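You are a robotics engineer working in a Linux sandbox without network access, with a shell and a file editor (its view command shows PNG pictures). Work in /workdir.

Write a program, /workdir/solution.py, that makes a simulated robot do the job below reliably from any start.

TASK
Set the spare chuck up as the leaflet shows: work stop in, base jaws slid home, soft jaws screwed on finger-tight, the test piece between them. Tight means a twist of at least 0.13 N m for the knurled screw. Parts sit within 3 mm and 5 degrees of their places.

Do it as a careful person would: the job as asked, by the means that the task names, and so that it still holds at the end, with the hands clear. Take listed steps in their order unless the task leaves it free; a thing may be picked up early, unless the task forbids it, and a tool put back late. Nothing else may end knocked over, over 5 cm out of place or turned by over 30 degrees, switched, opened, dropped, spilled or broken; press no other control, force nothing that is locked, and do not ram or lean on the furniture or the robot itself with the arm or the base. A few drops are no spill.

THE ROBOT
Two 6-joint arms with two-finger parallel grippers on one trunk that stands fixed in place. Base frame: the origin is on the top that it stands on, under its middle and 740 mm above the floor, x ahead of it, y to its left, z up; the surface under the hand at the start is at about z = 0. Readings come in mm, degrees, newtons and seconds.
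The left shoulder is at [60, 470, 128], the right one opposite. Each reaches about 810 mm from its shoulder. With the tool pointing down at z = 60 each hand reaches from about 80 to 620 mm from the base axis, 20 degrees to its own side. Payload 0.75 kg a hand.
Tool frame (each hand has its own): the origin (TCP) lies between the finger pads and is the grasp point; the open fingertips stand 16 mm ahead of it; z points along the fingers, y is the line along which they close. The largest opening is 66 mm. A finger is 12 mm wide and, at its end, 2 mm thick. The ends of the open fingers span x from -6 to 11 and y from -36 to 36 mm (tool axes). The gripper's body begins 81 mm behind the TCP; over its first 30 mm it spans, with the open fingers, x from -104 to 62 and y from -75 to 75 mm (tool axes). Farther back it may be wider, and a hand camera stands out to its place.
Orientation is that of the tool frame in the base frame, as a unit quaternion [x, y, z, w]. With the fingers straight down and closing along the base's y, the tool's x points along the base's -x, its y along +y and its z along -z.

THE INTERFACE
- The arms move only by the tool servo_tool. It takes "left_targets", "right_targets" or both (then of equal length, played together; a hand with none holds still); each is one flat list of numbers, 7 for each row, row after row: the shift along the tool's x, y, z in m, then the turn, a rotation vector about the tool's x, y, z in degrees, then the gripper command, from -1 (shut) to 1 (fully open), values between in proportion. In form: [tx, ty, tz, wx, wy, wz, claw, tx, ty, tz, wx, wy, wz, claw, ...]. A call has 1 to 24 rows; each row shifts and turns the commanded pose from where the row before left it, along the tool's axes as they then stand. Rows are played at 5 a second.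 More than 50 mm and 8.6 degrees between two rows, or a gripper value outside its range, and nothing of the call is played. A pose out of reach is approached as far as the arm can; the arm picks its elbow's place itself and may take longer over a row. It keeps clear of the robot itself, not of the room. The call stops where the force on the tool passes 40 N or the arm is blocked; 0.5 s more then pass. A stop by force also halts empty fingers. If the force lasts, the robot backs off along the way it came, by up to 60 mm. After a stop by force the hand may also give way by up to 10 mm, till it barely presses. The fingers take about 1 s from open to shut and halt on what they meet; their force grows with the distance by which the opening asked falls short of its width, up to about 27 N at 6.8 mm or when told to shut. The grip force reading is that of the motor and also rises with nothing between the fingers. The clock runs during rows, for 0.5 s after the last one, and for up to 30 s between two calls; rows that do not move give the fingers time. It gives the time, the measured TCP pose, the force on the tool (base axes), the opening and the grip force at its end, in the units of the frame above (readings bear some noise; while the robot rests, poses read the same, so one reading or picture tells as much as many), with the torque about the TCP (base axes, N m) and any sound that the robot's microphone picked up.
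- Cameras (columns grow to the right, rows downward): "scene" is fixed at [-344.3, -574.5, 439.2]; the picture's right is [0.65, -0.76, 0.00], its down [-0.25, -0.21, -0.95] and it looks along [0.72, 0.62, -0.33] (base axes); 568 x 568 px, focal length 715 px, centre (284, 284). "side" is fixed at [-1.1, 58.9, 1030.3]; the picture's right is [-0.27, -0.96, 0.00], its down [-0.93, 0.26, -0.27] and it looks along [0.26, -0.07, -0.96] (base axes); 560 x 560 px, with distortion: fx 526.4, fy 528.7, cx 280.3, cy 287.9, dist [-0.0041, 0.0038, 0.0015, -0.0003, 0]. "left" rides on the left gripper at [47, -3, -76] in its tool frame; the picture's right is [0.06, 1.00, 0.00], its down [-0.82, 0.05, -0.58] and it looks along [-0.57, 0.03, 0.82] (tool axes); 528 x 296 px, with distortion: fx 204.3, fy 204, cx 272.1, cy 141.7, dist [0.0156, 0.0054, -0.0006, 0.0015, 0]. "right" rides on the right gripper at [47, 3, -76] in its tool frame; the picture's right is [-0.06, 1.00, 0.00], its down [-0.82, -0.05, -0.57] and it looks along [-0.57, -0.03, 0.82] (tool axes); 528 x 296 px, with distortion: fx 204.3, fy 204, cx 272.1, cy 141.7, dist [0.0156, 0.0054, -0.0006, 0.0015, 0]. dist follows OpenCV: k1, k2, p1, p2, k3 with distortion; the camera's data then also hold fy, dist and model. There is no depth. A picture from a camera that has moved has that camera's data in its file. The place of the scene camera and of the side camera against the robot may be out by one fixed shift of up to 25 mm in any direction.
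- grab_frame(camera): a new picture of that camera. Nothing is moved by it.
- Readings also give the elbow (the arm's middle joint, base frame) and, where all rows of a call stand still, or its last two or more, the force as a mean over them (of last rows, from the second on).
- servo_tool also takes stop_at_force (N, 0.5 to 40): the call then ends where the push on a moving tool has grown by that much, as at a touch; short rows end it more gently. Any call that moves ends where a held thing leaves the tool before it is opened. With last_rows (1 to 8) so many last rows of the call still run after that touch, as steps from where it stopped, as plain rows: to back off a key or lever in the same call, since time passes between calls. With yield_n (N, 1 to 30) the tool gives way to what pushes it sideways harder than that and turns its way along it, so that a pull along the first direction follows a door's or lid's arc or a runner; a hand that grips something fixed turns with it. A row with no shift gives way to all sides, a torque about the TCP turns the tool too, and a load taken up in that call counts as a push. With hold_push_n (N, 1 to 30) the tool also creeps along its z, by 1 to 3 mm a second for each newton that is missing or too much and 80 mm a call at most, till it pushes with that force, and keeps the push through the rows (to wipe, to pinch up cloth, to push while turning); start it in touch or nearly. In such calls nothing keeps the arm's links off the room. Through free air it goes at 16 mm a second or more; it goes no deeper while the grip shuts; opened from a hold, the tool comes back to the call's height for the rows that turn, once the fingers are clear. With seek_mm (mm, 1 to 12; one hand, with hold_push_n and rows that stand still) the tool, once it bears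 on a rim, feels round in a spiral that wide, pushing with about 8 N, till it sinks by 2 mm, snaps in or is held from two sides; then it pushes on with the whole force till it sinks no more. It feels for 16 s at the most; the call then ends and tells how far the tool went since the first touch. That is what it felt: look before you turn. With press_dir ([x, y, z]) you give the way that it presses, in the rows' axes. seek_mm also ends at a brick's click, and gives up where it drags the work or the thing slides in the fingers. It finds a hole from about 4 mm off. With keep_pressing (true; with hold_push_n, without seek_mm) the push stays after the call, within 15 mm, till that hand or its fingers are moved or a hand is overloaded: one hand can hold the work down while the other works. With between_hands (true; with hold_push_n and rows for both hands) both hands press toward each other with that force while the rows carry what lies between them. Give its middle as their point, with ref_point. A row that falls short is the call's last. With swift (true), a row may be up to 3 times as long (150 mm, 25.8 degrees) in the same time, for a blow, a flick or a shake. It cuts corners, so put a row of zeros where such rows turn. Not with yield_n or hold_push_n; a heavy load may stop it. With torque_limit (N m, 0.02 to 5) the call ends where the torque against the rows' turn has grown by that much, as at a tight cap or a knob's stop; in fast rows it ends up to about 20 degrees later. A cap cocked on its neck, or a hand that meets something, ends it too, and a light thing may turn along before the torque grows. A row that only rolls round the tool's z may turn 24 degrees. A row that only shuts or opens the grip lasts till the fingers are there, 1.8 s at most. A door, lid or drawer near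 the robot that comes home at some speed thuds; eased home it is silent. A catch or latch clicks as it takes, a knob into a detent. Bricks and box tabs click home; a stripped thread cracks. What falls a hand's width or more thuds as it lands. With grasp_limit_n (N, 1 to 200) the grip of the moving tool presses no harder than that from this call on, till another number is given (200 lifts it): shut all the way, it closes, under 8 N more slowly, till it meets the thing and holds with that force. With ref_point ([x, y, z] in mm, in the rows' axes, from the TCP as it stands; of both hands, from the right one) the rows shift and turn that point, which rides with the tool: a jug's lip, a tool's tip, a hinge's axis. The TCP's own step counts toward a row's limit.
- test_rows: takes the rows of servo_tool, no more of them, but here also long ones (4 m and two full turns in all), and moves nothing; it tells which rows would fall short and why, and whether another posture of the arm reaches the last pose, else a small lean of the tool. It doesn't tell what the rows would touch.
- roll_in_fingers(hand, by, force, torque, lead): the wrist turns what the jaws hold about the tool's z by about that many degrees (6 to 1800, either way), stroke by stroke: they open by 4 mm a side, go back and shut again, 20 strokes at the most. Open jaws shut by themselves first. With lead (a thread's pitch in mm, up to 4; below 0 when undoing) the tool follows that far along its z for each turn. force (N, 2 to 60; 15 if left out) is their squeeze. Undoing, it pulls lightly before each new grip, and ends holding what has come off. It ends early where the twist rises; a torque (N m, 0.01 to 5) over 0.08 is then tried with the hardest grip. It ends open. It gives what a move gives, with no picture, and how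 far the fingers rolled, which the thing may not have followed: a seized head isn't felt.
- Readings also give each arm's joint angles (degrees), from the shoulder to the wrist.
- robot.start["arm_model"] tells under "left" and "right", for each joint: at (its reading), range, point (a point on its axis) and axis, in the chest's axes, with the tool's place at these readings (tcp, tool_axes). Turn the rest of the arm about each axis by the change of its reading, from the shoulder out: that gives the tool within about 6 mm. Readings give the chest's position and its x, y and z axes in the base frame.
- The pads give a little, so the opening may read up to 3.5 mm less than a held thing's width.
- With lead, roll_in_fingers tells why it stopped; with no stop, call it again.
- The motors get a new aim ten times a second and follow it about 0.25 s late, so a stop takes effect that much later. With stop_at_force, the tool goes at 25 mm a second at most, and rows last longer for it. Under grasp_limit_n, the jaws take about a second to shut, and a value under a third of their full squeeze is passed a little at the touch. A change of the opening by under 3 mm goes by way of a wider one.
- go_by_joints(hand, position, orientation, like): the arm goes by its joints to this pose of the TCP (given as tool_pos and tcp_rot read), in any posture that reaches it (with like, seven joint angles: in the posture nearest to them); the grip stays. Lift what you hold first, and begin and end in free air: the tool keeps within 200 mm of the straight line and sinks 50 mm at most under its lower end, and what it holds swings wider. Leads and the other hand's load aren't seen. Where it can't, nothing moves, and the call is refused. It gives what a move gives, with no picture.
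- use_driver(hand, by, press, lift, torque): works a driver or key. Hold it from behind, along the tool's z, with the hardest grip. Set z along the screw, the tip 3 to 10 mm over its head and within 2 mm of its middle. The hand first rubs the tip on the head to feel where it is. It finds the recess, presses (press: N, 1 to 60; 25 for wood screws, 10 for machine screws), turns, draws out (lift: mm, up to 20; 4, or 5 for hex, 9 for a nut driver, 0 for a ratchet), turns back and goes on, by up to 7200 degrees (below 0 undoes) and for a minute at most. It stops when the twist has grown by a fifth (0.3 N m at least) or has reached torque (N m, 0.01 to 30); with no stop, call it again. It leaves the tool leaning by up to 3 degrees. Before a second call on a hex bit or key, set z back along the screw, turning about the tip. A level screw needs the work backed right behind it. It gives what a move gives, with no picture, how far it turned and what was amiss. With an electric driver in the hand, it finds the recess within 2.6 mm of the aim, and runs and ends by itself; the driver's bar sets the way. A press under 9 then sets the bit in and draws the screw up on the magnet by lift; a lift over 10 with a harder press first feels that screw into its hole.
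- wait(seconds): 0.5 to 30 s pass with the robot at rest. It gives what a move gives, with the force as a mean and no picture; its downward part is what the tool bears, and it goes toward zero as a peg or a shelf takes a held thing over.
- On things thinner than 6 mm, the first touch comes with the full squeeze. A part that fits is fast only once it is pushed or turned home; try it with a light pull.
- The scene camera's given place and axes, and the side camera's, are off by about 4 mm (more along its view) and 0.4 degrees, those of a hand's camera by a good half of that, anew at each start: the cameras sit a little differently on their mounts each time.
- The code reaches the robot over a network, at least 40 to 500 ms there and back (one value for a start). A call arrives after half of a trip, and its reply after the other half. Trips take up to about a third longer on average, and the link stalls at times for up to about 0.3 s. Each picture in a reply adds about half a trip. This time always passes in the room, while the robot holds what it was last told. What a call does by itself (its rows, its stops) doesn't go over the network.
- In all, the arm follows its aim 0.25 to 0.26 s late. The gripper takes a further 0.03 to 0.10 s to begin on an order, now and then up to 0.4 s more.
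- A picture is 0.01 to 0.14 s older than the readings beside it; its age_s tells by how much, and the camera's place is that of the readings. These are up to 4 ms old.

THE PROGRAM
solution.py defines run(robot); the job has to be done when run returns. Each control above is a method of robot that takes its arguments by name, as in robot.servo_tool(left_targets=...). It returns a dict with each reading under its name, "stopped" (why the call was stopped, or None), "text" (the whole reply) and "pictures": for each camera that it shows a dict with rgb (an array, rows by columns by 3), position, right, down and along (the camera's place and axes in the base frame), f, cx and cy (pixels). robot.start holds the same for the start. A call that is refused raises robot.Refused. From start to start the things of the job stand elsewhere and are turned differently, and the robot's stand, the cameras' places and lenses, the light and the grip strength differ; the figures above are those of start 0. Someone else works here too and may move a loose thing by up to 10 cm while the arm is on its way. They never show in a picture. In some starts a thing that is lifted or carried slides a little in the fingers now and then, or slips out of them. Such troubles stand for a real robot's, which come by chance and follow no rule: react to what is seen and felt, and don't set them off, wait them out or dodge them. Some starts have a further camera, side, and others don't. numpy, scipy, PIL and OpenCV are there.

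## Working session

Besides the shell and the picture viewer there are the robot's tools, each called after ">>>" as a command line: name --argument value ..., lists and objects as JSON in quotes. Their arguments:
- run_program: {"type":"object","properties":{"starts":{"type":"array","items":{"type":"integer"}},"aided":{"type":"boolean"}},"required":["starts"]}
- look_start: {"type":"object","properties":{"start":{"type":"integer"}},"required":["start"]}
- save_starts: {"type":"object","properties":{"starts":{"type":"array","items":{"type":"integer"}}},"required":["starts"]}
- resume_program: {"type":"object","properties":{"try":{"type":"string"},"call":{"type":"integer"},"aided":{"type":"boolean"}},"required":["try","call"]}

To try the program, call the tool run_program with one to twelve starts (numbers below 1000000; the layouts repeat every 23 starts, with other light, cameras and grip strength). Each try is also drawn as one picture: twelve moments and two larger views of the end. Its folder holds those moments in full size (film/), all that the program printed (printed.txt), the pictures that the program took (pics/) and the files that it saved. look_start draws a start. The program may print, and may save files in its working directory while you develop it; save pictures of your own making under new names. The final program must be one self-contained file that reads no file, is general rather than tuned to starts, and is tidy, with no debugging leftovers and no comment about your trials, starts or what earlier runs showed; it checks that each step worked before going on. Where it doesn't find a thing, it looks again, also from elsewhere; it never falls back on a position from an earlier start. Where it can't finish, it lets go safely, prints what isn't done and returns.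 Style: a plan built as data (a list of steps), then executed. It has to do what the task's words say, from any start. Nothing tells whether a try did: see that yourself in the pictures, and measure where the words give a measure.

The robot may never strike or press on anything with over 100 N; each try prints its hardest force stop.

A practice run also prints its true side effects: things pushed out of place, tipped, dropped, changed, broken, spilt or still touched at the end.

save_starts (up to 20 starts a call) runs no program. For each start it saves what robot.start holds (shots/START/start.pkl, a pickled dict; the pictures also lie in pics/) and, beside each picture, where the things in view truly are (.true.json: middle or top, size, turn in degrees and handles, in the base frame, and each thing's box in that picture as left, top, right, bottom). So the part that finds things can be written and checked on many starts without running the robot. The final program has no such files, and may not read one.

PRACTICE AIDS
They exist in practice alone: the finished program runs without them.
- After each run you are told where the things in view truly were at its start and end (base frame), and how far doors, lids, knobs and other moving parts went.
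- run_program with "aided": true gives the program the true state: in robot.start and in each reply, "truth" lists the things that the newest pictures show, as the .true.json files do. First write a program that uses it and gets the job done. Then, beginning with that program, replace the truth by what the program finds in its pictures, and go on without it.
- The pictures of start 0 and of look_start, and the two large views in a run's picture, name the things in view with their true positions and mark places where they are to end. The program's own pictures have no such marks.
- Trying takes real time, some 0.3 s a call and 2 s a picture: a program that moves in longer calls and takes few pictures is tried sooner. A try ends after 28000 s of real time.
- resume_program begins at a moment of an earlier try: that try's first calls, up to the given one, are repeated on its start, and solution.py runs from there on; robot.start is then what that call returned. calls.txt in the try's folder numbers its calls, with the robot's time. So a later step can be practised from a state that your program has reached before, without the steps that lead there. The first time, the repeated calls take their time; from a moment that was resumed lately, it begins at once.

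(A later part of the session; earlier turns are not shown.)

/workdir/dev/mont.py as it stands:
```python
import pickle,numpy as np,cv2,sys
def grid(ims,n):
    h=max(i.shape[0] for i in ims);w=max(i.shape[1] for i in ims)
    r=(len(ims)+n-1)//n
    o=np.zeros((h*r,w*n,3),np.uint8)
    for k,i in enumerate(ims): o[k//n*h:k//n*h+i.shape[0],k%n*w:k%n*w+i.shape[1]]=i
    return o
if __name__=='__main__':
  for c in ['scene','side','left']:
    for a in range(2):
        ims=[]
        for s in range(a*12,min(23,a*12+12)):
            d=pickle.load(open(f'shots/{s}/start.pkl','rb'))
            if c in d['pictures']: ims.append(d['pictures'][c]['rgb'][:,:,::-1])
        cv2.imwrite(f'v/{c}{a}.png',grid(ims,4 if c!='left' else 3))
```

```bash
cd /workdir && cat src/h_job.py
```

```text
# ---------------------------------------------------------------- handling

PITCHES = (0, 10, -10, 20, -20, 30, -30, 40, -40, 50)
SEARCH = [(0, 0), (0, 0)] + [apply(rot(z=137.5 * k), (0.4 * np.sqrt(k), 0, 0))[:2] for k in range(1, 9)]
CIRCLE = np.array([apply(rot(z=angle), (1, 0, 0)) for angle in range(0, 405, 45)])
TIP = 17.0
OVER_PARTS = 57.0
Grasp = namedtuple("Grasp", "cost arm grasp righting start end")


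def grasp_of(kind, turn, pitch):
    """The pose of a part in the tool's frame when the fingers, so turned and pitched, hold it."""
    x, top, low = kind.hold
    tool = shift(x, 0, (top + low) / 2) @ rot(z=turn) @ rot(y=-pitch) @ DOWN @ shift(-2.5, 0, (top - low) / 2 - TIP)
    return inv(shift(z=low - apply(tool, FINGER_EDGE[1:3])[:, 2].min()) @ tool)


def open_for(kind):
    return min(kind.size[1] + 18, WIDEST)


def spins(kind):
    """The turns that leave a thing as it is."""
    return [rot(z=spin) for spin in (range(0, 360, 15) if kind.round else [0])]


def turns(pose):
    """Ways that end at one place, each with another turn."""
    return [(pose @ rot(z=turn))[None] for turn in range(0, 360, 30)]


class Fitter:
    """Picks parts up and puts them into the chuck."""

    def __init__(self, bench, scout):
        self.bench, self.scout = bench, scout

    def strain(self, arm, tools, opening, thing):
        """How awkward the worst of these poses is; infinite where the arm can't take one or would hit something."""
        spots = [other.middle[:2] for other in self.bench.things] + [foot[:2] for foot in SHOULDERS.values()]
        border, worst = ConvexHull(spots).equations, 0.0
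        for tool in tools:
            joints, slack = arm.built.solve(tool), arm.built.slack(tool)
            leeway = np.minimum(joints - LOWEST, HIGHEST - joints).min()
            if slack < 0 or leeway < 2:
                return np.inf
            points = apply(tool, hand_points(opening))
            room = self.bench.clearance(points, thing)
            if room < 0.5 or points[:, 2].min() < 1:
                return np.inf
            overhang = (points[:, :2] @ border[:, :2].T + border[:, 2]).max()
            worst = max(worst, max(0, 24 - slack) ** 2 / 8 + 2 * max(0, 10 - leeway)
                        + max(0, overhang - 60) + 10 * max(0, 2 - room))
        return worst

    def plan_grasp(self, thing, kind, ways):
        """The easiest grasp for taking a thing, as this kind, along one of the ways; None if there is none."""
        if kind is not thing.kind and kind is not thing.kind.righted:
            return None
        righting = np.eye(4) if kind is thing.kind else thing.kind.shape.pose
        poses, best = [thing.pose @ spin for spin in spins(thing.kind)], None
        for pitch, arm, turn in product(PITCHES, self.bench.arms, [0] if thing.kind.round else [0, 180]):
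            cost, grasp = abs(pitch) * (1 if pitch > 0 else 1.5), grasp_of(thing.kind, turn, pitch)
            if best and best.cost <= cost:
                continue
            starts = [self.strain(arm, [pose @ inv(grasp)], open_for(thing.kind), thing) for pose in poses]
            if min(starts) < np.inf:
                ends = [self.strain(arm, way @ inv(grasp @ righting), thing.kind.size[1] + 8, thing) for way in ways]
                cost += min(starts) + min(ends)
                if cost < (best.cost if best else np.inf):
                    best = Grasp(cost, arm, grasp, righting, poses[np.argmin(starts)], ways[np.argmin(ends)][-1])
        return best

    def pick(self, thing, kind, ways):
        """Take a thing so that it can go, as this kind, along one of the ways; gives the arm and that way's end."""
        bench, lying = self.bench, thing.kind
        over = shift(z=max(OVER_PARTS - thing.pose[2, 3], lying.size[2] + 12) - lying.hold[2])
        for _ in range(3):
            plan = self.plan_grasp(thing, kind, ways)
            if not plan:
                raise Setback(f"no hand can take the {kind.name}")
            arm, thing.pose = plan.arm, plan.start
            bench.make_way(arm)
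            arm.part_fingers(open_for(lying))
            bench.travel(arm, over @ thing.pose @ inv(plan.grasp))
            if not bench.measure(arm, thing, ON_TABLE):
                self.scout.lose(thing)
                raise Setback(f"the {kind.name} isn't where it was")
            if np.abs(gap(plan.start, thing.pose)).max() < 8:
                break
        arm.settle(over @ thing.pose @ inv(plan.grasp), 3, 6)
        arm.settle(thing.pose @ inv(plan.grasp), 1.5, 1.5)
        arm.grip(0)
        arm.width = lying.size[1]
        if not arm.grips():
            raise Setback(f"the fingers didn't shut on the {kind.name}")
        slip = gap(np.eye(4), inv(arm.tool) @ thing.pose @ inv(plan.grasp)) * (1, 0, 1, 0, 1, 0)
        arm.held, arm.grasp = thing, nudged(np.eye(4), slip) @ plan.grasp @ plan.righting
        if thing.pose[2, 3] < HOLDER_TOP:
            thing.origin = thing.pose
        thing.kind, thing.origin = kind, thing.origin @ plan.righting
        arm.move(shift(z=28) @ arm.tool, 7)
        return arm, plan.end

    def free_spots(self, near):
        """The places on the table, no farther out than the chuck, where a part can be set down."""
        spots = [np.array([[x, y, 8.0]]) for x in range(130, int(self.bench.chuck.pose[0, 3]) + 70, 45)
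                 for y in range(-330, 331, 55)]
        return sorted((spot[0, :2] for spot in spots if self.bench.clearance(spot) > 55),
                      key=lambda spot: norm(spot - near[:2]))

    def fetch(self, thing, kind, way):
        """Take a part for a way; one that has toppled or is out of reach is first turned or moved on the table."""
        ways = [way @ spin for spin in spins(kind)]

        def ready(part):
            return (part.kind is kind or kind is SCREW) and self.plan_grasp(part, kind, ways)

        def rightable(part):
            return kind is not SCREW and part.kind.righted and self.plan_grasp(part, part.kind.righted, turns(part.pose))

        def stations():
            for stage in [thing.kind.righted] * bool(thing.kind.righted and kind is not SCREW) + [thing.kind]:
                for spot in self.free_spots((thing.middle + way[-1][:3, 3]) / 2)[:8]:
                    parts = [Thing(stage, pose) for pose, in turns(shift(*spot))]
                    ends = [part.pose[None] for part in parts if ready(part) or rightable(part)]
                    if ends and self.plan_grasp(thing, stage, ends):
                        yield stage, ends
            raise Setback(f"no hand can bring the {kind.name} to its place")

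        for _ in range(3):
            if not ready(thing):
                self.put_down(*self.pick(thing, *next(stations())))
        return self.pick(thing, kind, ways)

    def check_load(self, arm, seat):
        """See how the load lies in the hand, and that it can still be seated like that."""
        self.bench.look(arm)
        if not arm.load_seen or self.strain(arm, [shift(z=3) @ seat @ inv(arm.grasp)], arm.opening, arm.held) == np.inf:
            raise Setback(f"the {arm.held.kind.name} has shifted too far in the fingers")

    def lower(self, kind, seat, depth):
        """Put a part down into a seat whose rim it meets so many mm higher."""
        arm, seat = self.fetch(self.scout.loose(kind), kind, np.array([shift(z=depth + 4) @ seat, seat]))

        def at(height, offset=(0, 0)):
            return shift(*offset, height) @ seat @ inv(arm.grasp)

        def height():
            return (arm.load - seat)[2, 3]

        self.bench.travel(arm, at(depth + 16))
        for offset in SEARCH:
            self.check_load(arm, seat)
            arm.settle(at(depth + 4, offset), 1.2, 3, 4)
            arm.press(at(depth - 5.5, offset), (0, 0, -1))
            for size in (0.7, 1.4):
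                if height() > depth - 3.5:
                    arm.stir(at(depth - 5.5, offset), (0, 0, -1), size * CIRCLE)
            if height() < depth - 2.2:
                arm.press(at(0), (0, 0, -5), 3)
                if height() > 1.2:
                    arm.stir(at(0), (0, 0, -5), 0.7 * CIRCLE)
                if height() < 2:
                    return self.let_go(arm, seat)
            arm.move(at(depth + 7))
        raise Setback(f"the {kind.name} doesn't go into its place")

    def slide(self, home):
        """Feed a base jaw into its slot, nose up onto the slot's floor, then level it and push it home."""
        half = BASE.size[0] / 2
        mouth = home @ shift(CHUCK_RADIUS - BASE_HOME)
        inward, down = -mouth[:3, 0], -mouth[:3, 2]

        def jaw(out, aside=0.0, up=0.3, rise=0.0):
            return mouth @ shift(out, aside, up) @ rot(y=rise) @ shift(half)

        def at(*place):
            return jaw(*place) @ inv(arm.grasp)

        def nose():
            return apply(inv(mouth) @ arm.load, (-half, 0, 0))

        arm, _ = self.fetch(self.scout.loose(BASE), BASE, np.array([jaw(4, 0, 6, 5), home]))
        self.bench.travel(arm, at(-20, 0, 45))
        self.check_load(arm, home)
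        arm.settle(at(4, 0, 32, 5), 2, 5)
        for _, aside in SEARCH:
            arm.settle(at(3, aside, 6, 5), 1.2, 2.5)
            arm.press(at(-0.8, aside, 6, 5), 2 * inward)
            arm.press(at(-1.2, aside, -1.5, 5), 2 * inward + 2 * down, 1.5)
            arm.press(at(-3.5, aside, -1, 5), inward + down)
            for size in (0.8, 1.6):
                if nose()[0] > -2.5:
                    arm.stir(at(-3, aside, -1, 5), inward + down, size * CIRCLE[:, 1:2] * mouth[:3, 1])
            self.bench.look(arm)
            if nose()[0] < -2 and abs(nose()[2]) < 2:
                arm.press(at(-5), 2 * inward, 3)
                arm.press(at(-9), 2 * inward)
                if nose()[0] < -7.5:
                    arm.press(at(BASE_HOME - CHUCK_RADIUS - half), 6 * inward, 4, stop_at_force=20)
                    return self.let_go(arm, home)
            arm.press(at(4, 0, nose()[2]), -2 * inward)
            self.check_load(arm, home)
        raise Setback("the base jaw doesn't go into its slot")

    def release(self, arm):
        """Ease off, open and draw the hand up."""
        thing = arm.held
        arm.follow([arm.joints])
        thing.pose, arm.held = arm.load, None
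        arm.grip(min(arm.width + 8, WIDEST))
        top = apply(thing.pose, corners(thing.kind))[:, 2].max()
        arm.move(shift(z=top + 14 - apply(arm.tool, FINGER_EDGE)[:, 2].min()) @ arm.tool, 7)
        arm.grip(WIDEST)
        return thing

    def let_go(self, arm, seat):
        """Release the load and see that it sits in its seat."""
        thing = self.release(arm)
        thing.pose = seat
        if not self.bench.measure(arm, thing, IN_PLACE):
            self.scout.lose(thing)
            raise Setback(f"the {thing.kind.name} can't be seen in its place")
        if norm(thing.middle - apply(seat, (0, 0, thing.kind.size[2] / 2))) > 3.5 or tilt(thing.pose) > 4:
            raise Setback(f"the {thing.kind.name} doesn't sit in its place")
        thing.fitted = True
        return thing

    def put_down(self, arm, pose):
        """Set the load down outside the chuck."""
        self.bench.travel(arm, shift(z=25) @ pose @ inv(arm.grasp))
        self.bench.look(arm)
        arm.settle(shift(z=22) @ pose @ inv(arm.grasp), 1.5, 4)
        arm.press(pose @ inv(arm.grasp), (0, 0, -4), 3)
        self.release(arm).pose = pose

    def recover(self):
        """After a setback, empty the hands and lift them clear."""
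        for arm in self.bench.arms:
            thing = arm.held
            if thing:
                if arm.grips():
                    self.put_down(arm, thing.origin)
                else:
                    thing.pose, arm.held = arm.load, None
                self.scout.lose(thing)
            if arm.aim is not None:
                arm.grip(min(arm.opening + 8, WIDEST))
                arm.move(self.bench.raised(arm, arm.tool))


# ---------------------------------------------------------------- the screws

TIGHT = 0.13
STROKE = 330.0
STEP_TOP = SLOT_FLOOR + BASE_TOP + SOFT_TOP
SCREWED_DOWN = SLOT_FLOOR + BASE_TOP + SOFT_LOW - SHANK
ON_THREAD = spread(2, 2, 2, 1, 1, 1)
AROUND_SCREW = 25.0


class Screwing:
    """A hand over a screw that stands in its jaw."""

    def __init__(self, bench, screw, slot):
        self.bench, self.screw = bench, screw
        self.slot = bench.chuck.pose @ rot(z=slot)
        self.arm = max(bench.arms, key=lambda arm: arm.built.slack(self.over(0)))

    @property
    def head(self):
        """The screw's head in the frame of its slot."""
        return apply(inv(self.slot) @ self.screw.pose, (0, 0, SCREW_TOP - 4))

    @property
    def jaw_out(self):
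        return self.head[0] - THREAD_X - BASE_HOME

    @property
    def thread_left(self):
        return self.screw.pose[2, 3] - SCREWED_DOWN

    def over(self, height):
        """Over the screw, with the fingertips so high above the jaw's step."""
        return self.slot @ shift(*self.head[:2], STEP_TOP + height + TIP) @ DOWN

    def wound_back(self, height):
        return self.over(height) @ rot(z=-STROKE / 2 - self.arm.built.solve(self.over(height))[5])

    def lengthwise(self, height):
        """With the fingers closing along the slot, where the jaw can't slide out from between them."""
        return min((self.over(height) @ rot(z=turn) @ shift(-1.5) for turn in (-90, 90)),
                   key=lambda tool: abs(self.arm.built.solve(tool)[5]))

    def approach(self, tool):
        self.bench.make_way(self.arm)
        self.arm.part_fingers(AROUND_SCREW)
        self.bench.travel(self.arm, tool)
        self.measure()

    def measure(self):
        if not self.bench.measure(self.arm, self.screw, ON_THREAD):
            raise Setback("the screw can't be seen in its jaw")

    def take(self, tool):
        self.arm.settle(tool, 0.8, 1.2)
        self.arm.grip(0)
        self.arm.width = SCREW.size[1]
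        if not self.arm.grips():
            raise Setback("the fingers didn't shut on the screw")

    def leave(self):
        self.arm.grip(AROUND_SCREW - 1)
        self.arm.move(shift(z=12) @ self.arm.tool)

    def run_down(self):
        """Turn stroke by stroke, slowly toward the end, until the head bears on the jaw."""
        arm = self.arm
        self.approach(self.wound_back(16))
        for _ in range(9):
            quick = np.clip((self.thread_left - 1.5) / LEAD * 360, 0, STROKE)
            self.take(self.wound_back(0))
            arm.press(arm.tool, (0, 0, -2))
            free = arm.roll(quick, torque_limit=0.07) and arm.roll(STROKE - quick, 8, torque_limit=0.07)
            self.leave()
            self.measure()
            if not free and self.thread_left < 2:
                return
            arm.roll(-STROKE / 2 - arm.joints[5])
        raise Setback("the screw doesn't run down")

    def tighten(self):
        """Twist until the wrist has twice felt the twist asked for, each time on until the fingers slip."""
        arm, felt = self.arm, 0
        for _ in range(6):
            self.approach(self.lengthwise(12) @ rot(z=-30))
            self.take(self.lengthwise(-1) @ rot(z=-30))
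            arm.follow([arm.joints])
            end = arm.joints[5] + 60
            felt += not arm.roll(40, 3, torque_limit=TIGHT)
            arm.roll(end - arm.joints[5], 4)
            self.leave()
            if felt == 2:
                return
        raise Setback("the screw doesn't get tight")

    def shift_jaw(self, goal, least, most):
        """Have the jaw stand so many mm out from its end stop; the shutting fingers draw it along."""
        for grace in (0, 0.3, 0.6, 0.8, 0.8):
            self.approach(self.lengthwise(14))
            if least - grace < self.jaw_out < most + grace:
                return
            step = np.clip(goal - self.jaw_out, -5, 5)
            self.arm.grip(AROUND_SCREW + 2 * abs(step))
            self.take(shift(*step * self.slot[:3, 0]) @ self.lengthwise(1))
            self.leave()
        raise Setback("the jaw doesn't stay at home")
```

```bash
cd /workdir && cat src/i_plan.py dev/harness.py dev/m1.py dev/build.py dev/ov.py dev/tr.py
```

```text
# ---------------------------------------------------------------- the plan

class Job:
    """The steps of the leaflet."""

    def __init__(self, robot):
        self.bench = Bench(robot)
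        self.scout = Scout(self.bench)
        self.fitter = Fitter(self.bench, self.scout)
        self.tops = {}

    def find_chuck(self):
        self.scout.find_chuck()

    def fit_stop(self):
        self.fitter.lower(STOP, self.bench.chuck.pose @ shift(z=CHUCK_TOP - SPIGOT), SPIGOT)

    def fit_base_jaw(self, slot):
        home = self.bench.chuck.pose @ rot(z=slot) @ shift(BASE_HOME, 0, SLOT_FLOOR)
        self.tops[slot] = self.fitter.slide(home)

    def stack(self, slot, kind, spot, height, depth):
        """Lower a part to a height, over a spot of the part that went into this slot last."""
        below = self.tops[slot].pose
        seat = shift(*apply(below, spot)[:2], height) @ rot(z=bearing(below[:, 0]))
        self.tops[slot] = self.fitter.lower(kind, seat, depth)

    def fit_soft_jaw(self, slot):
        self.stack(slot, SOFT, (THREAD_X - SOFT_HOLE_X, 0, BASE_TOP), SLOT_FLOOR + BASE_TOP, PINS)

    def set_screw(self, slot):
        self.stack(slot, SCREW, (SOFT_HOLE_X, 0, SOFT_LOW), SLOT_FLOOR + BASE_TOP, SOFT_LOW)

    def screwing(self, slot):
        return Screwing(self.bench, self.tops[slot], slot)

    def run_screw_down(self, slot):
        self.screwing(slot).run_down()

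    def tighten_screw(self, slot):
        self.screwing(slot).tighten()

    def leave_room(self, slot):
        self.screwing(slot).shift_jaw(1.3, 0.4, 2.5)

    def fit_test_piece(self):
        floor = CHUCK_TOP - SPIGOT + STOP_TOP
        self.fitter.lower(RING, self.bench.chuck.pose @ shift(z=floor), STEP_TOP - floor)

    def close_jaw(self, slot):
        self.screwing(slot).shift_jaw(0, -3, 1.2)

    def withdraw(self):
        for arm in self.bench.arms:
            self.bench.park(arm)


Step = namedtuple("Step", "what action arguments", defaults=[()])


def for_each_slot(*steps):
    return [Step(f"{what} (slot {number})", action, (slot,))
            for number, slot in enumerate(SLOTS, 1) for what, action in steps]


PLAN = [
    Step("find the chuck", Job.find_chuck),
    Step("put the work stop in", Job.fit_stop),
    *for_each_slot(("slide a base jaw home", Job.fit_base_jaw)),
    *for_each_slot(("put a soft jaw on", Job.fit_soft_jaw)),
    *for_each_slot(("set a screw in", Job.set_screw)),
    *for_each_slot(("run the screw down", Job.run_screw_down),
                   ("tighten the screw", Job.tighten_screw),
                   ("leave room for the test piece", Job.leave_room)),
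    Step("put the test piece between the jaws", Job.fit_test_piece),
    *for_each_slot(("bring the jaw up to the test piece", Job.close_jaw)),
    Step("take the hands away", Job.withdraw),
]
TRIES = 5


def carry_out(job, step):
    """Try a step until it has worked; tells whether it has."""
    for _ in range(TRIES):
        try:
            step.action(job, *step.arguments)
            return True
        except Setback as setback:
            print(f"{step.what}: {setback}")
        for _ in range(3):
            with suppress(Setback):
                job.fitter.recover()
                break
    return False


def run(robot):
    job = Job(robot)
    for number, step in enumerate(PLAN):
        if not carry_out(job, step):
            with suppress(Setback):
                job.withdraw()
            print("Not done: " + "; ".join(step.what for step in PLAN[number:-1]))
            return
    print("The chuck is set up.")


# ---------------------------------------------------------------- dev harness
import pickle, time, traceback, sys, base64, zlib
np.set_printoptions(precision=1, suppress=True, linewidth=200)
for _i,_k in enumerate(TOPPLED): globals()['TOPPLED%d'%_i]=_k
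EV=[];TXT=[];NOW={'t':0,'pic':-1,'truth':{}}
def say(*a):
    TXT.append('%.0f '%NOW['t']+' '.join(str(x) for x in a))
def fm(a,d=1): return '['+' '.join(f'{x:.{d}f}' for x in np.ravel(a))+']'
def who(n=2,k=3):
    f=sys._getframe(n);o=[]
    while f and len(o)<k:
        if f.f_code.co_name not in('<genexpr>','<listcomp>','<lambda>','<module>','_run_code','_run_module_as_main','_run2','play','follow','run','max','best_of','match'): o.append(f.f_code.co_name)
        f=f.f_back
    return '<'.join(o)
class Spy:
    def __init__(s,r): s.r=r;s.start=r.start;s.Refused=r.Refused;s.n=CALL0;s.bench=None;s.ref=None
    def __getattr__(s,name):
        def call(**k):
            try: r=getattr(s.r,name)(**k)
            except s.r.Refused as e: say('REFUSED',name,e);raise
            s.n+=1
            if name=='grab_frame':
                NOW['pic']+=1;p=dict(r['pictures'][k['camera']]);p['rgb']=cv2.imencode('.png',p['rgb'])[1];EV.append(('pic',NOW['pic'],k['camera'],p,r.get('truth'),snapshot(s.bench)))
            elif 'time' in r:
                NOW['t']=r['time'];NOW['call']=(s.n,'' if name=='servo_tool' else name[:5],who(2,2),len(k.get('left_targets',k.get('right_targets',[])))//7)
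            return r
        return call
def snapshot(b):
    if b is None: return None
    return [(t.kind.name,t.pose.copy(),t.fitted) for t in b.things]
_read=Arm.read
def read(s,r):
    _read(s,r)
    if 'call' in NOW and s.robot.bench is not None:
        ref=s.robot.ref;x=s.load if s.held else s.tool
        pos=fm(gap(ref,x)) if s.held and ref is not None and not s.held.kind.round else fm((x-ref)[:3,3])+'t%.1f'%tilt(x) if s.held and ref is not None else fm(x[:3,3])
        extra=' '.join(l for l in r['text'].split('\n') if not l.startswith(('time','left_','right_','chest')) and 'joints allow' not in l)
        say(*NOW['call'],s.side[0],pos,'o%.1f'%s.opening,'F'+fm(s.reading('contact_force'),0),'T%.2f q%.0f g%.0f'%(s.reading('ft_torque')[2],s.joints[5],s.reading('finger_force')) if 'tighten' in who(2,4) or 'run_down' in who(2,4) else '',extra[:330])
Arm.read=read
_fit=View.fit
def fit(s,shape,prior,doubt,start=None,blockers=(),*a,**k):
    f=_fit(s,shape,prior,doubt,start,blockers,*a,**k)
    nm=next((v.name for v in globals().values() if isinstance(v,Kind) and v.shape is shape),'other')
    w=who(2,2)
    if not w.startswith(('find_mount','scan','detect')):
        EV.append(('fit',NOW['pic'],nm,tuple(f),prior,doubt,s.outline(shape,f.pose,blockers)[1].astype(np.float32),s.pose.copy()))
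        key=(NOW['pic'],nm)
        if NOW.get('key')==key:
            if f.share<=NOW['share']: return f
            TXT.pop()
        NOW['key'],NOW['share']=key,f.share
        say('  pic',NOW['pic'],w.split('<')[0],nm,'%.2f'%f.share,f.hits,fm(gap(prior,f.pose)))
    return f
View.fit=fit
_run=Arm.run
def _run2(s,path):
    q0=s.joints.copy();_run(s,path);EV.append(('move',s.side,q0,np.array(path),s.aim.copy(),s.joints.copy(),s.held.kind.name if s.held else None))
Arm.run=_run2
_picture=Arm.picture
def picture(s):
    v=_picture(s);EV.append(('view',NOW['pic'],s.side,v.pose.copy(),s.built.mount.copy(),s.opening,s.joints.copy()));return v
Arm.picture=picture
class P(pickle.Pickler):
    def persistent_id(s,o):
        if isinstance(o,Spy): return 'robot'
        if isinstance(o,(Kind,type)) and not isinstance(o,np.dtype):
            for k,v in globals().items():
                if v is o and k!='_k' and (isinstance(o,Kind) or o.__module__==Arm.__module__): return k
def save_state(spy,name,state):
    import io;b=io.BytesIO()
    for a in spy.bench.arms: a.reply={k:v for k,v in a.reply.items() if k not in('pictures','arm_model')}
    P(b).dump(state);open(f'state_{name}_{spy.n}.bin','wb').write(b.getvalue());say('=== STATE',name,'call',spy.n)
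def load_state(spy,blob):
    import io
    class U(pickle.Unpickler):
        def persistent_load(s,k): return spy if k=='robot' else globals()[k]
    return U(io.BytesIO(zlib.decompress(base64.b64decode(blob)))).load()
def dump():
    pickle.dump(EV,open('ev.pkl','wb'));open('trace.txt','w').write('\n'.join(TXT)+'\n')
_pg=Fitter.plan_grasp
def pg(s,thing,kind,ways):
    t=time.process_time();c=_pg(s,thing,kind,ways)
    if c and who(2,1)=='pick':
        a=c.arm;T=c.end@inv(c.grasp@c.righting);s.bench.robot.ref=c.end
        say('PLAN',kind.name,fm(thing.kind.size,0),a.side,'pitch %.0f'%np.degrees(np.arcsin(-inv(c.grasp)[2,0])),'cost %.0f slack %.0f'%(c.cost,a.built.slack(T)),fm(a.built.solve(c.start@inv(c.grasp)),0),fm(a.built.solve(T),0),'cpu %.1f'%(time.process_time()-t))
    return c
Fitter.plan_grasp=pg
_sv=Scout.survey
def sv(s,*a):
    t=time.process_time();p=NOW['pic'];_sv(s,*a);say('SURVEY pics',p+1,NOW['pic'],'missing',missing(s.bench.things),'cpu %.0f'%(time.process_time()-t))
Scout.survey=sv
_print=print
def print(*a): say('SETBACK',*a);_print('%.0f'%NOW['t'],*a)
def run(robot):
    spy=Spy(robot)
    try:
        if STATE: job,first=load_state(spy,STATE)
        else: job,first=Job(spy),0
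        spy.bench=job.bench
        for i,step in list(enumerate(PLAN))[first:LAST]:
            save_state(spy,i,(job,i));say('STEP',step.what)
            if 'HOOK' in globals(): HOOK(job,i)
            if not carry_out(job,step): print('GAVE UP at',i);break
        else: save_state(spy,LAST,(job,LAST))
    except Exception: print(traceback.format_exc()[-350:])
    finally: dump()
# build.py MAIN [LAST] [state file]   -> dev solution;  build.py final -> clean solution
import sys,glob,base64,zlib
s=''.join(open(f).read() for f in sorted(glob.glob('/workdir/src/*.py')))
if sys.argv[1]!='final':
    st=base64.b64encode(zlib.compress(open(glob.glob(sys.argv[3])[0],'rb').read())) if len(sys.argv)>3 else None
    s+=open('/workdir/dev/harness.py').read()+f'CALL0={glob.glob(sys.argv[3])[0].split("_")[-1][:-4] if st else 0}\nSTATE={st!r}\nLAST={sys.argv[2] if len(sys.argv)>2 else 99}\n'+open(f'/workdir/dev/{sys.argv[1]}.py').read()
open('/workdir/solution.py','w').write(s);compile(s,'s','exec')
if len(sys.argv)>3: print(glob.glob(sys.argv[3])[0])
# ov.py RUN scale cols pic[:crop|:a(uto)] ... : pictures with their fits drawn (best fit per name); suffix r = raw
import sys,glob,pickle,cv2,numpy as np,os
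sys.path.insert(0,'/workdir/dev')
from mont import grid
if os.path.exists('/workdir/v/a.png'): os.remove('/workdir/v/a.png')
sc,n=float(sys.argv[2]),int(sys.argv[3]);ims=[];run=sys.argv[1];C={}
for a in sys.argv[4:]:
    if '/' in a: run,a=a.split('/')
    if run not in C: C[run]=pickle.load(open(glob.glob(f'/workdir/runs/{run.replace("s","_start")}'+('' if 's' in run else '*'))[0]+'/ev.pkl','rb'))
    EV=C[run]
    raw=a.endswith('r');a=a.rstrip('r');a,_,c=a.partition(':');a=int(a)
    p=[e for e in EV if e[0]=='pic' and e[1]==a]
    if not p: continue
    im=cv2.imdecode(p[0][3]['rgb'],1)[:,:,::-1];g=np.log(.5)/np.log(max(.1,min(.5,np.median(im)/255)));im=cv2.resize((255*(im/255)**max(g,.6)).astype(np.uint8),None,fx=sc,fy=sc,interpolation=cv2.INTER_CUBIC)
    best={}
    for e in EV:
        if e[0]=='fit' and e[1]==a:
            k=(e[2],tuple((e[4][:3,3]/30).round()))
            if k not in best or e[3][1]>best[k][3][1]: best[k]=e
    for k,e in enumerate(best.values()):
        for q in ([] if raw else e[6]): cv2.circle(im,tuple(np.rint(((q+.5)*sc-.5)*16).astype(int)),6 if sc<2.5 else 12,[(0,0,255),(0,255,0),(255,0,255),(255,255,0)][k%4],-1,cv2.LINE_AA,4)
    if c:
        if c[0]=='a': m=np.mean([e for e in best.values() if e[2]!='chuck'][-1][6],0);w=int(c[1:] or 70);c=np.maximum([m[0]-w,m[1]-w,m[0]+w,m[1]+w],0)
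        else: c=[int(x) for x in c.split(',')]
        im=im[int(c[1]*sc):int(c[3]*sc),int(c[0]*sc):int(c[2]*sc)].copy()
    cv2.putText(im,str(a),(4,16),0,.5,(0,255,255),1);ims.append(im)
cv2.imwrite('/workdir/v/a.png',grid(ims,n))
# tr.py RUN name pic... : truth of things at pictures
import sys,glob,pickle
EV=pickle.load(open(f'/workdir/runs/{sys.argv[1].replace("s","_start")}/ev.pkl','rb'));P={e[1]:e for e in EV if e[0]=='pic'}
for i in sys.argv[3:]: print(i,[(*[int(x) for x in t['centre']],'y%d'%t['yaw'],'t%d'%t['tilt']) for t in P[int(i)][4] or [] if sys.argv[2] in t['name']])
```

```bash
cd /workdir && python3 dev/build.py m1
```

```text
(no output)
```

>>> run_program --starts '[4,8]' --aided true

```text
start 4: the program ran to its end; ended at 1049 s after 531 calls; force stops 0; side effects: none; picture: runs/019_start4/film.png
truly, at the start (base frame, mm): work stop middle [451.0, 184.0, 17.0], turned -104.0 degrees; base jaw middle [361.0, 175.0, 21.0], turned 176.0 degrees; soft jaw middle [250.0, -170.0, 15.0], turned 7.0 degrees; base jaw middle [222.0, 257.0, 21.0], turned -53.0 degrees; soft jaw middle [222.0, -254.0, 15.0], turned 11.0 degrees; base jaw middle [342.0, 312.0, 21.0], turned -82.0 degrees; soft jaw middle [308.0, -290.0, 15.0], turned 27.0 degrees; test piece middle [412.0, 269.0, 24.0], turned -64.0 degrees; knurled screw middle [458.0, -152.0, 25.0], turned -117.0 degrees; knurled screw middle [436.0, -196.0, 25.0], turned -117.0 degrees; knurled screw middle [413.0, -241.0, 25.0], turned -117.0 degrees; screw holder middle [436.0, -196.0, 12.0], turned -117.0 degrees
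truly, at the end (base frame, mm): work stop middle [335.0, 0.0, 69.0], turned 105.0 degrees; base jaw middle [273.0, 0.0, 69.0], turned 180.0 degrees; soft jaw middle [276.0, 0.0, 97.0], turned 179.0 degrees; base jaw middle [365.0, 52.0, 69.0], turned 60.0 degrees; soft jaw middle [364.0, 50.0, 97.0], turned 59.0 degrees; base jaw middle [365.0, -53.0, 69.0], turned -61.0 degrees; soft jaw middle [364.0, -50.0, 97.0], turned -61.0 degrees; test piece middle [334.0, 0.0, 110.0], turned 158.0 degrees; knurled screw middle [270.0, 0.0, 97.0], turned 34.0 degrees; knurled screw middle [367.0, 54.0, 97.0], turned 50.0 degrees; knurled screw middle [367.0, -55.0, 97.0], turned -175.0 degrees; screw holder middle [435.0, -197.0, 12.0], turned -116.0 degrees; parts bin middle [585.0, -490.0, 63.0], turned -90.0 degrees; g clamp middle [645.0, 440.0, 13.0], turned -80.0 degrees

start 8: the program ran to its end; ended at 669 s after 232 calls; force stops 0; side effects: none; picture: runs/019_start8/film.png
truly, at the start (base frame, mm): work stop middle [442.0, 285.0, 17.0], turned -98.0 degrees; base jaw middle [247.0, 269.0, 21.0], turned 164.0 degrees; soft jaw middle [241.0, -76.0, 15.0], turned 7.0 degrees; base jaw middle [335.0, 316.0, 21.0], turned -151.0 degrees; soft jaw middle [351.0, -67.0, 15.0], turned -34.0 degrees; base jaw middle [242.0, 429.0, 21.0], turned 172.0 degrees; soft jaw middle [279.0, -157.0, 15.0], turned -25.0 degrees; test piece middle [455.0, 399.0, 24.0], turned -66.0 degrees; knurled screw middle [426.0, -142.0, 25.0], turned -82.0 degrees; knurled screw middle [433.0, -192.0, 25.0], turned -82.0 degrees; knurled screw middle [439.0, -241.0, 25.0], turned -82.0 degrees; screw holder middle [433.0, -192.0, 12.0], turned -82.0 degrees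; leaflet middle [595.0, 77.0, 133.0], turned -86.0 degrees; parts bin middle [585.0, -390.0, 63.0], turned -90.0 degrees
truly, at the end (base frame, mm): work stop middle [335.0, 100.0, 69.0], turned 175.0 degrees; base jaw middle [275.0, 100.0, 69.0], turned -180.0 degrees; soft jaw middle [241.0, -76.0, 15.0], turned 7.0 degrees; base jaw middle [365.0, 152.0, 69.0], turned 61.0 degrees; soft jaw middle [351.0, -67.0, 15.0], turned -34.0 degrees; base jaw middle [401.0, 281.0, 31.0], turned -162.0 degrees; soft jaw middle [279.0, -157.0, 15.0], turned -25.0 degrees; test piece middle [455.0, 399.0, 24.0], turned -66.0 degrees; knurled screw middle [426.0, -142.0, 25.0], turned -82.0 degrees; knurled screw middle [433.0, -192.0, 25.0], turned -82.0 degrees; knurled screw middle [439.0, -241.0, 25.0], turned -82.0 degrees; screw holder middle [433.0, -192.0, 12.0], turned -82.0 degrees; parts bin middle [585.0, -390.0, 63.0], turned -90.0 degrees
257 slide a base jaw home (slot 3): the base jaw has shifted too far in the fingers
313 slide a base jaw home (slot 3): the base jaw isn't where it was
414 slide a base jaw home (slot 3): the base jaw isn't where it was
602 slide a base jaw home (slot 3): no hand can bring the base jaw to its place
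635 slide a base jaw home (slot 3): no hand can bring the base jaw to its place
669 GAVE UP at 4
```

```bash
cd /workdir && awk '/STEP slide a base jaw home \(slot 3\)/{p=1} p' runs/019_start8/trace.txt | cut -c1-220 | head -120
```

```text
241 STEP slide a base jaw home (slot 3)
241 PLAN base jaw [62 20 34] left pitch -40 cost 70 slack 203 [-10 12 125 -3 84 -2] [-51 15 109 -18 18 -158] cpu 0.0
246 126  travel<pick 17 l [260.6 420.8 69.1] o37.8 F[1 -1 2]  
246   pic 36 measure base jaw 0.81 186 [0.2 0.7 -0.5 0.1 0.0 0.1]
247 128  move<settle 2 l [259.8 420.7 68.6] o37.8 F[3 -0 0]  
249 129  move<settle 6 l [258.7 420.1 36.3] o37.8 F[1 0 2]  
250 130  grip<pick 1 l [258.1 419.7 35.2] o19.8 F[3 -0 6]  
251 131  move<pick 5 l [-391.2 83.8 -24.1 -0.1 -0.0 -128.1] o19.8 F[0 1 -6]  
257 132  travel<slide 24 l [28.9 -2.1 44.8 -0.1 0.1 -0.2] o19.8 F[1 -1 -0]  
257   pic 37 see_load base jaw 0.27 63 [-23.6 0.5 -0.8 0.3 39.3 0.1]
257   pic 37 look chuck 0.25 12 [0.4 0.1 0.1 -0.0 0.0 -0.0]
257 SETBACK slide a base jaw home (slot 3): the base jaw has shifted too far in the fingers
260 134  travel<put_down 24 l [-166.5 111.0 27.7 20.9 28.6 -55.4] o0.0 F[-4 1 -0]  stopped in row 12 (left hand): the held thing left the tool; the commanded pose is now the measured one
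261 135 go_by take_aim<travel 0 l [-165.2 110.9 28.0 21.0 28.6 -55.1] o0.0 F[1 -1 0]  
262 136  grip<recover 1 l [377.8 232.4 111.5] o8.0 F[0 0 -2]  
263 137  move<recover 3 l [376.8 234.1 132.7] o8.0 F[-1 -0 -2]  
264 138  grip<recover 1 r [276.7 -400.9 231.5] o65.9 F[0 -0 -0]  
264 139  move<recover 2 r [276.7 -400.9 231.5] o65.9 F[-0 0 -1]  
269 140  travel<survey 21 l [270.3 300.5 212.5] o65.5 F[2 -2 1]  
280 142  travel<survey 4 l [268.0 220.6 209.3] o65.5 F[-2 3 -1]  
292 144  travel<survey 6 l [270.6 379.4 210.8] o65.5 F[2 -1 1]  
292 SURVEY pics 38 40 missing [] cpu 29
292 PLAN base jaw [62 34 20] left pitch -20 cost 30 slack 164 [-23 7 128 -30 43 -87] [-25 38 99 -26 110 161] cpu 0.1
309 146  travel<pick 24 l [339.2 274.8 118.3] o51.7 F[0 0 2]  
310 147  travel<pick 4 l [340.3 274.2 73.1] o51.7 F[0 -0 1]  
310   pic 41 look chuck 0.00 0 [0.0 0.0 0.0 0.0 0.0 0.0]
310   pic 41 measure base jaw 0.78 259 [1.6 -8.2 0.7 -0.0 -0.0 -0.8]
310 PLAN base jaw [62 34 20] left pitch -20 cost 30 slack 164 [-22 8 127 -30 44 -86] [-25 38 99 -26 110 161] cpu 0.1
313 149  travel<pick 8 l [349.2 274.8 72.8] o51.7 F[1 -0 1]  
313   pic 42 look chuck 0.00 0 [0.0 0.0 0.0 0.0 0.0 0.0]
313   pic 42 measure base jaw 0.08 28 [8.9 -14.2 0.0 -0.0 -0.0 0.7]
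313 SETBACK slide a base jaw home (slot 3): the base jaw isn't where it was
314 151  grip<recover 1 l [348.3 275.0 72.4] o59.7 F[1 0 2]  
316 152  move<recover 6 l [346.5 275.8 127.1] o59.7 F[-0 0 -2]  
316 153  grip<recover 1 r [276.6 -400.9 231.6] o65.9 F[0 0 -0]  
318 154  move<recover 2 r [276.8 -401.3 231.7] o65.9 F[-0 -0 -0]  
323 155  travel<survey 24 l [269.1 301.4 209.6] o65.5 F[1 1 -2]  
323 SURVEY pics 43 43 missing [] cpu 9
323 PLAN base jaw [62 34 20] left pitch 0 cost 0 slack 277 [-28 18 107 -1 55 82] [-36 6 126 -1 49 -37] cpu 0.0
356 157  travel<pick 11 l [413.1 275.0 73.4] o51.7 F[1 -1 2]  
356   pic 44 measure base jaw 0.66 234 [-0.3 0.6 0.3 0.1 0.2 0.3]
358 159  move<settle 9 l [414.4 272.9 21.5] o51.7 F[1 0 1]  
360 160  grip<pick 1 l [413.7 273.0 19.9] o33.6 F[3 -0 6]  
361 161  move<pick 5 l [104.1 4.4 24.8 -0.4 1.0 -110.2] o33.6 F[-0 1 -5]  
366 162  travel<put_down 23 l [0.1 0.4 25.0 0.1 -0.1 0.5] o33.6 F[1 -1 -2]  
366   pic 45 see_load base jaw 0.59 176 [0.3 -0.5 -1.1 0.1 -5.0 -0.4]
366   pic 45 look chuck 0.00 0 [0.0 0.0 0.0 0.0 0.0 0.0]
368 164  move<settle 2 l [-1.4 1.2 20.4 0.1 0.4 -0.1] o33.6 F[-3 2 -4]  
369 165  move<settle 2 l [-0.3 0.9 21.1 0.4 0.1 -0.1] o33.6 F[0 0 -6]  
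371 166  press<put_down 9 l [1.5 -0.3 1.3 0.1 -0.1 -0.3] o33.6 F[1 -1 4]  
372 167  release<put_down 1 l [1.5 -0.3 1.3 -0.0 -0.0 -0.2] o33.6 F[-1 -1 -3]  
373 168  grip<release 1 l [318.6 274.8 21.4] o41.6 F[1 -0 -1]  
374 169  move<release 6 l [318.6 274.7 53.5] o41.6 F[-1 1 -2]  
376 170  grip<release 1 l [319.5 274.4 54.9] o65.7 F[-0 0 -2]  
376 PLAN base jaw [62 34 20] left pitch 40 cost 40 slack 343 [-26 28 102 -18 88 159] [-9 7 140 -97 37 -46] cpu 0.1
384 171  travel<pick 24 l [316.9 274.4 128.3] o51.7 F[-4 1 -1]  
386 172  travel<pick 6 l [319.3 275.6 76.9] o51.7 F[1 -0 1]  
386   pic 46 look chuck 0.00 0 [0.0 0.0 0.0 0.0 0.0 0.0]
386   pic 46 measure base jaw 0.75 145 [3.7 -0.3 0.3 0.0 0.0 -0.1]
388 174  move<settle 9 l [321.5 274.4 22.7] o51.7 F[1 -0 2]  
389 175  grip<pick 1 l [321.2 274.6 21.8] o33.6 F[6 -0 9]  
391 176  move<pick 5 l [-101.7 59.2 34.7 81.2 46.6 46.8] o33.6 F[-1 1 -6]  
396 177  travel<put_down 24 l [-45.7 -33.0 112.9 -11.1 -58.9 -87.3] o33.6 F[4 -1 -2]  
401 178  travel<put_down 21 l [1.4 -0.3 26.6 -0.2 -0.7 -0.3] o33.6 F[0 1 -1]  
401   pic 47 see_load base jaw 0.63 168 [-0.1 -0.5 -0.3 -0.2 -0.2 -0.0]
401   pic 47 look chuck 0.00 0 [0.0 0.0 0.0 0.0 0.0 0.0]
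402 180  move<settle 2 l [-0.9 -0.2 21.4 0.0 0.0 -0.1] o33.6 F[-0 -0 -1]  
405 181  press<put_down 9 l [0.6 1.3 -0.3 0.4 -0.3 -0.0] o33.6 F[1 -1 -0]  
405 182  release<put_down 1 l [0.8 1.1 -0.0 0.3 -0.5 0.1] o33.6 F[0 0 -4]  
406 183  grip<release 1 l [394.3 286.3 39.0] o41.6 F[1 1 -2]  
408 184  move<release 8 l [394.0 286.3 90.2] o41.6 F[-0 0 -2]  
409 185  grip<release 1 l [393.9 285.2 91.6] o65.7 F[-0 -1 -2]  
409 PLAN base jaw [34 20 62] left pitch -30 cost 79 slack 406 [-17 28 94 -23 82 -40] [-70 10 153 98 57 -162] cpu 0.2
414 186  travel<pick 18 l [406.4 279.4 88.4] o37.6 F[2 1 1]  
414   pic 48 look chuck 0.00 0 [0.0 0.0 0.0 0.0 0.0 0.0]
414   pic 48 measure base jaw 0.25 24 [2.9 -1.4 -0.3 -0.0 0.0 -2.8]
414 SETBACK slide a base jaw home (slot 3): the base jaw isn't where it was
415 188  grip<recover 1 l [406.2 279.7 85.9] o45.8 F[0 1 0]  
417 189  move<recover 5 l [405.7 280.2 123.9] o45.8 F[-2 1 -2]  
418 190  grip<recover 1 r [277.2 -401.0 231.7] o65.9 F[-0 -0 -0]  
419 191  move<recover 2 r [277.5 -401.7 231.7] o65.9 F[-1 -1 0]  
423 192  travel<survey 18 l [270.0 300.2 212.0] o65.7 F[3 -2 2]  
434 194  travel<survey 4 l [271.0 377.2 211.3] o65.7 F[3 -2 2]  
445 196  travel<survey 6 l [269.3 220.7 207.3] o65.7 F[-2 3 -2]  
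457 198  travel<survey 8 l [270.9 458.7 208.9] o65.7 F[3 0 2]  
470 200  travel<survey 11 l [270.8 140.7 208.7] o65.7 F[-2 3 -1]  
481 202  travel<survey 4 l [270.4 60.5 208.5] o65.7 F[-2 5 -2]  
493 204  travel<park 14 l [281.0 398.5 232.4] o65.7 F[2 -1 1]  
497 205  travel<survey 14 r [268.9 -60.1 207.2] o65.9 F[0 -0 1]  
508 207  travel<survey 4 r [268.7 -139.6 209.5] o65.9 F[2 3 2]  
519 209  travel<survey 4 r [269.6 -219.7 210.0] o65.9 F[1 4 1]  
530 211  travel<survey 4 r [269.4 -298.8 211.1] o65.9 F[2 3 1]  
542 213  travel<survey 4 r [270.2 -379.4 210.9] o65.9 F[2 2 1]  
555 215  travel<survey 14 l [210.6 341.6 211.6] o65.7 F[2 -2 2]  
566 217  travel<survey 4 l [209.3 261.4 210.1] o65.7 F[-1 2 -0]  
577 219  travel<survey 6 l [209.8 419.8 211.1] o65.7 F[2 -1 2]  
590 221  travel<survey 9 l [210.5 182.1 208.6] o65.7 F[-1 3 -2]  
602 223  travel<survey 10 l [210.6 499.4 209.6] o65.7 F[3 1 1]  
602 SURVEY pics 49 64 missing [] cpu 155
602 SETBACK slide a base jaw home (slot 3): no hand can bring the base jaw to its place
632 225  grip<recover 1 l [208.0 499.0 208.2] o65.7 F[1 0 0]  
634 226  move<recover 2 l [208.0 498.9 208.2] o65.7 F[1 1 0]  
634 227  grip<recover 1 r [267.5 -381.5 212.3] o65.9 F[0 0 -0]  
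635 228  move<recover 2 r [267.5 -381.5 212.3] o65.9 F[-1 -1 -2]  
635 SETBACK slide a base jaw home (slot 3): no hand can bring the base jaw to its place
666 229  grip<recover 1 l [208.3 498.3 208.3] o65.7 F[0 -0 0]  
667 230  move<recover 2 l [208.3 498.3 208.3] o65.7 F[-0 -0 -0]  
668 231  grip<recover 1 r [267.6 -381.3 213.5] o65.9 F[0 -1 0]  
669 232  move<recover 2 r [267.4 -381.4 213.5] o65.9 F[-1 -0 -1]  
669 SETBACK GAVE UP at 4
```

```bash
cd /workdir && python3 dev/ov.py 019s8 1 2 36 37 41 45 47 48 && python3 dev/tr.py 019s8 base 36 37 38 41 42 43 44 45 46 47 48 49; grep -E "PLAN|see_load" runs/019_start8/trace.txt | head -20 | cut -c1-150
```

```text
36 [(275, 100, 69, 'y-180', 't0'), (365, 152, 69, 'y60', 't0'), (242, 429, 21, 'y172', 't0')]
37 [(275, 100, 69, 'y-180', 't0'), (365, 152, 69, 'y61', 't0'), (373, 30, 115, 'y-60', 't57')]
38 [(275, 100, 69, 'y-180', 't0'), (365, 152, 69, 'y61', 't0'), (336, 273, 10, 'y-95', 't90')]
41 [(275, 100, 69, 'y-180', 't0'), (365, 152, 69, 'y61', 't0'), (367, 277, 10, 'y-98', 't90')]
42 [(275, 100, 69, 'y-180', 't0'), (365, 152, 69, 'y61', 't0'), (412, 283, 10, 'y-111', 't90')]
43 [(275, 100, 69, 'y-180', 't0'), (365, 152, 69, 'y61', 't0'), (412, 283, 10, 'y-111', 't90')]
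44 [(275, 100, 69, 'y-180', 't0'), (365, 152, 69, 'y61', 't0'), (412, 283, 10, 'y-111', 't90')]
45 [(275, 100, 69, 'y-180', 't0'), (365, 152, 69, 'y61', 't0'), (303, 286, 35, 'y0', 't89')]
46 [(275, 100, 69, 'y-180', 't0'), (365, 152, 69, 'y61', 't0'), (306, 286, 10, 'y0', 't90')]
47 [(275, 100, 69, 'y-180', 't0'), (365, 152, 69, 'y61', 't0'), (397, 283, 57, 'y-171', 't89')]
48 [(275, 100, 69, 'y-180', 't0'), (365, 152, 69, 'y61', 't0'), (401, 281, 31, 'y-162', 't90')]
49 [(275, 100, 69, 'y-180', 't0'), (365, 152, 69, 'y61', 't0'), (401, 281, 31, 'y-162', 't90')]
139 PLAN work stop [48 48 34] left pitch 0 cost 0 slack 111 [-25 21 99 -1 61 -119] [-53 24 83 -1 74 -54] cpu 0.1
160   pic 26 see_load work stop 0.85 108 [0.4 -0.0 -0.8 0.0 -0.0 -0.0]
172 PLAN base jaw [62 20 34] left pitch 0 cost 0 slack 145 [-47 -4 133 -1 52 148] [-60 18 93 -1 70 119] cpu 0.0
188   pic 29 see_load base jaw 0.79 180 [-0.4 -0.0 0.5 -0.1 0.7 -0.1]
196   pic 30 see_load base jaw 0.84 196 [-1.0 -0.1 -0.4 -0.2 2.4 0.2]
206 PLAN base jaw [62 20 34] left pitch 0 cost 0 slack 133 [-29 3 124 -1 53 121] [-45 20 90 -1 71 -107] cpu 0.0
224   pic 33 see_load base jaw 0.77 177 [-0.9 0.1 -0.4 0.2 1.3 0.2]
231   pic 34 see_load base jaw 0.80 186 [-1.3 0.1 0.3 0.1 2.4 -0.3]
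241 PLAN base jaw [62 20 34] left pitch -40 cost 70 slack 203 [-10 12 125 -3 84 -2] [-51 15 109 -18 18 -158] cpu 0.0
257   pic 37 see_load base jaw 0.27 63 [-23.6 0.5 -0.8 0.3 39.3 0.1]
292 PLAN base jaw [62 34 20] left pitch -20 cost 30 slack 164 [-23 7 128 -30 43 -87] [-25 38 99 -26 110 161] cpu 0.1
310 PLAN base jaw [62 34 20] left pitch -20 cost 30 slack 164 [-22 8 127 -30 44 -86] [-25 38 99 -26 110 161] cpu 0.1
323 PLAN base jaw [62 34 20] left pitch 0 cost 0 slack 277 [-28 18 107 -1 55 82] [-36 6 126 -1 49 -37] cpu 0.0
366   pic 45 see_load base jaw 0.59 176 [0.3 -0.5 -1.1 0.1 -5.0 -0.4]
376 PLAN base jaw [62 34 20] left pitch 40 cost 40 slack 343 [-26 28 102 -18 88 159] [-9 7 140 -97 37 -46] cpu 0.1
401   pic 47 see_load base jaw 0.63 168 [-0.1 -0.5 -0.3 -0.2 -0.2 -0.0]
409 PLAN base jaw [34 20 62] left pitch -30 cost 79 slack 406 [-17 28 94 -23 82 -40] [-70 10 153 98 57 -162] cpu 0.2
```

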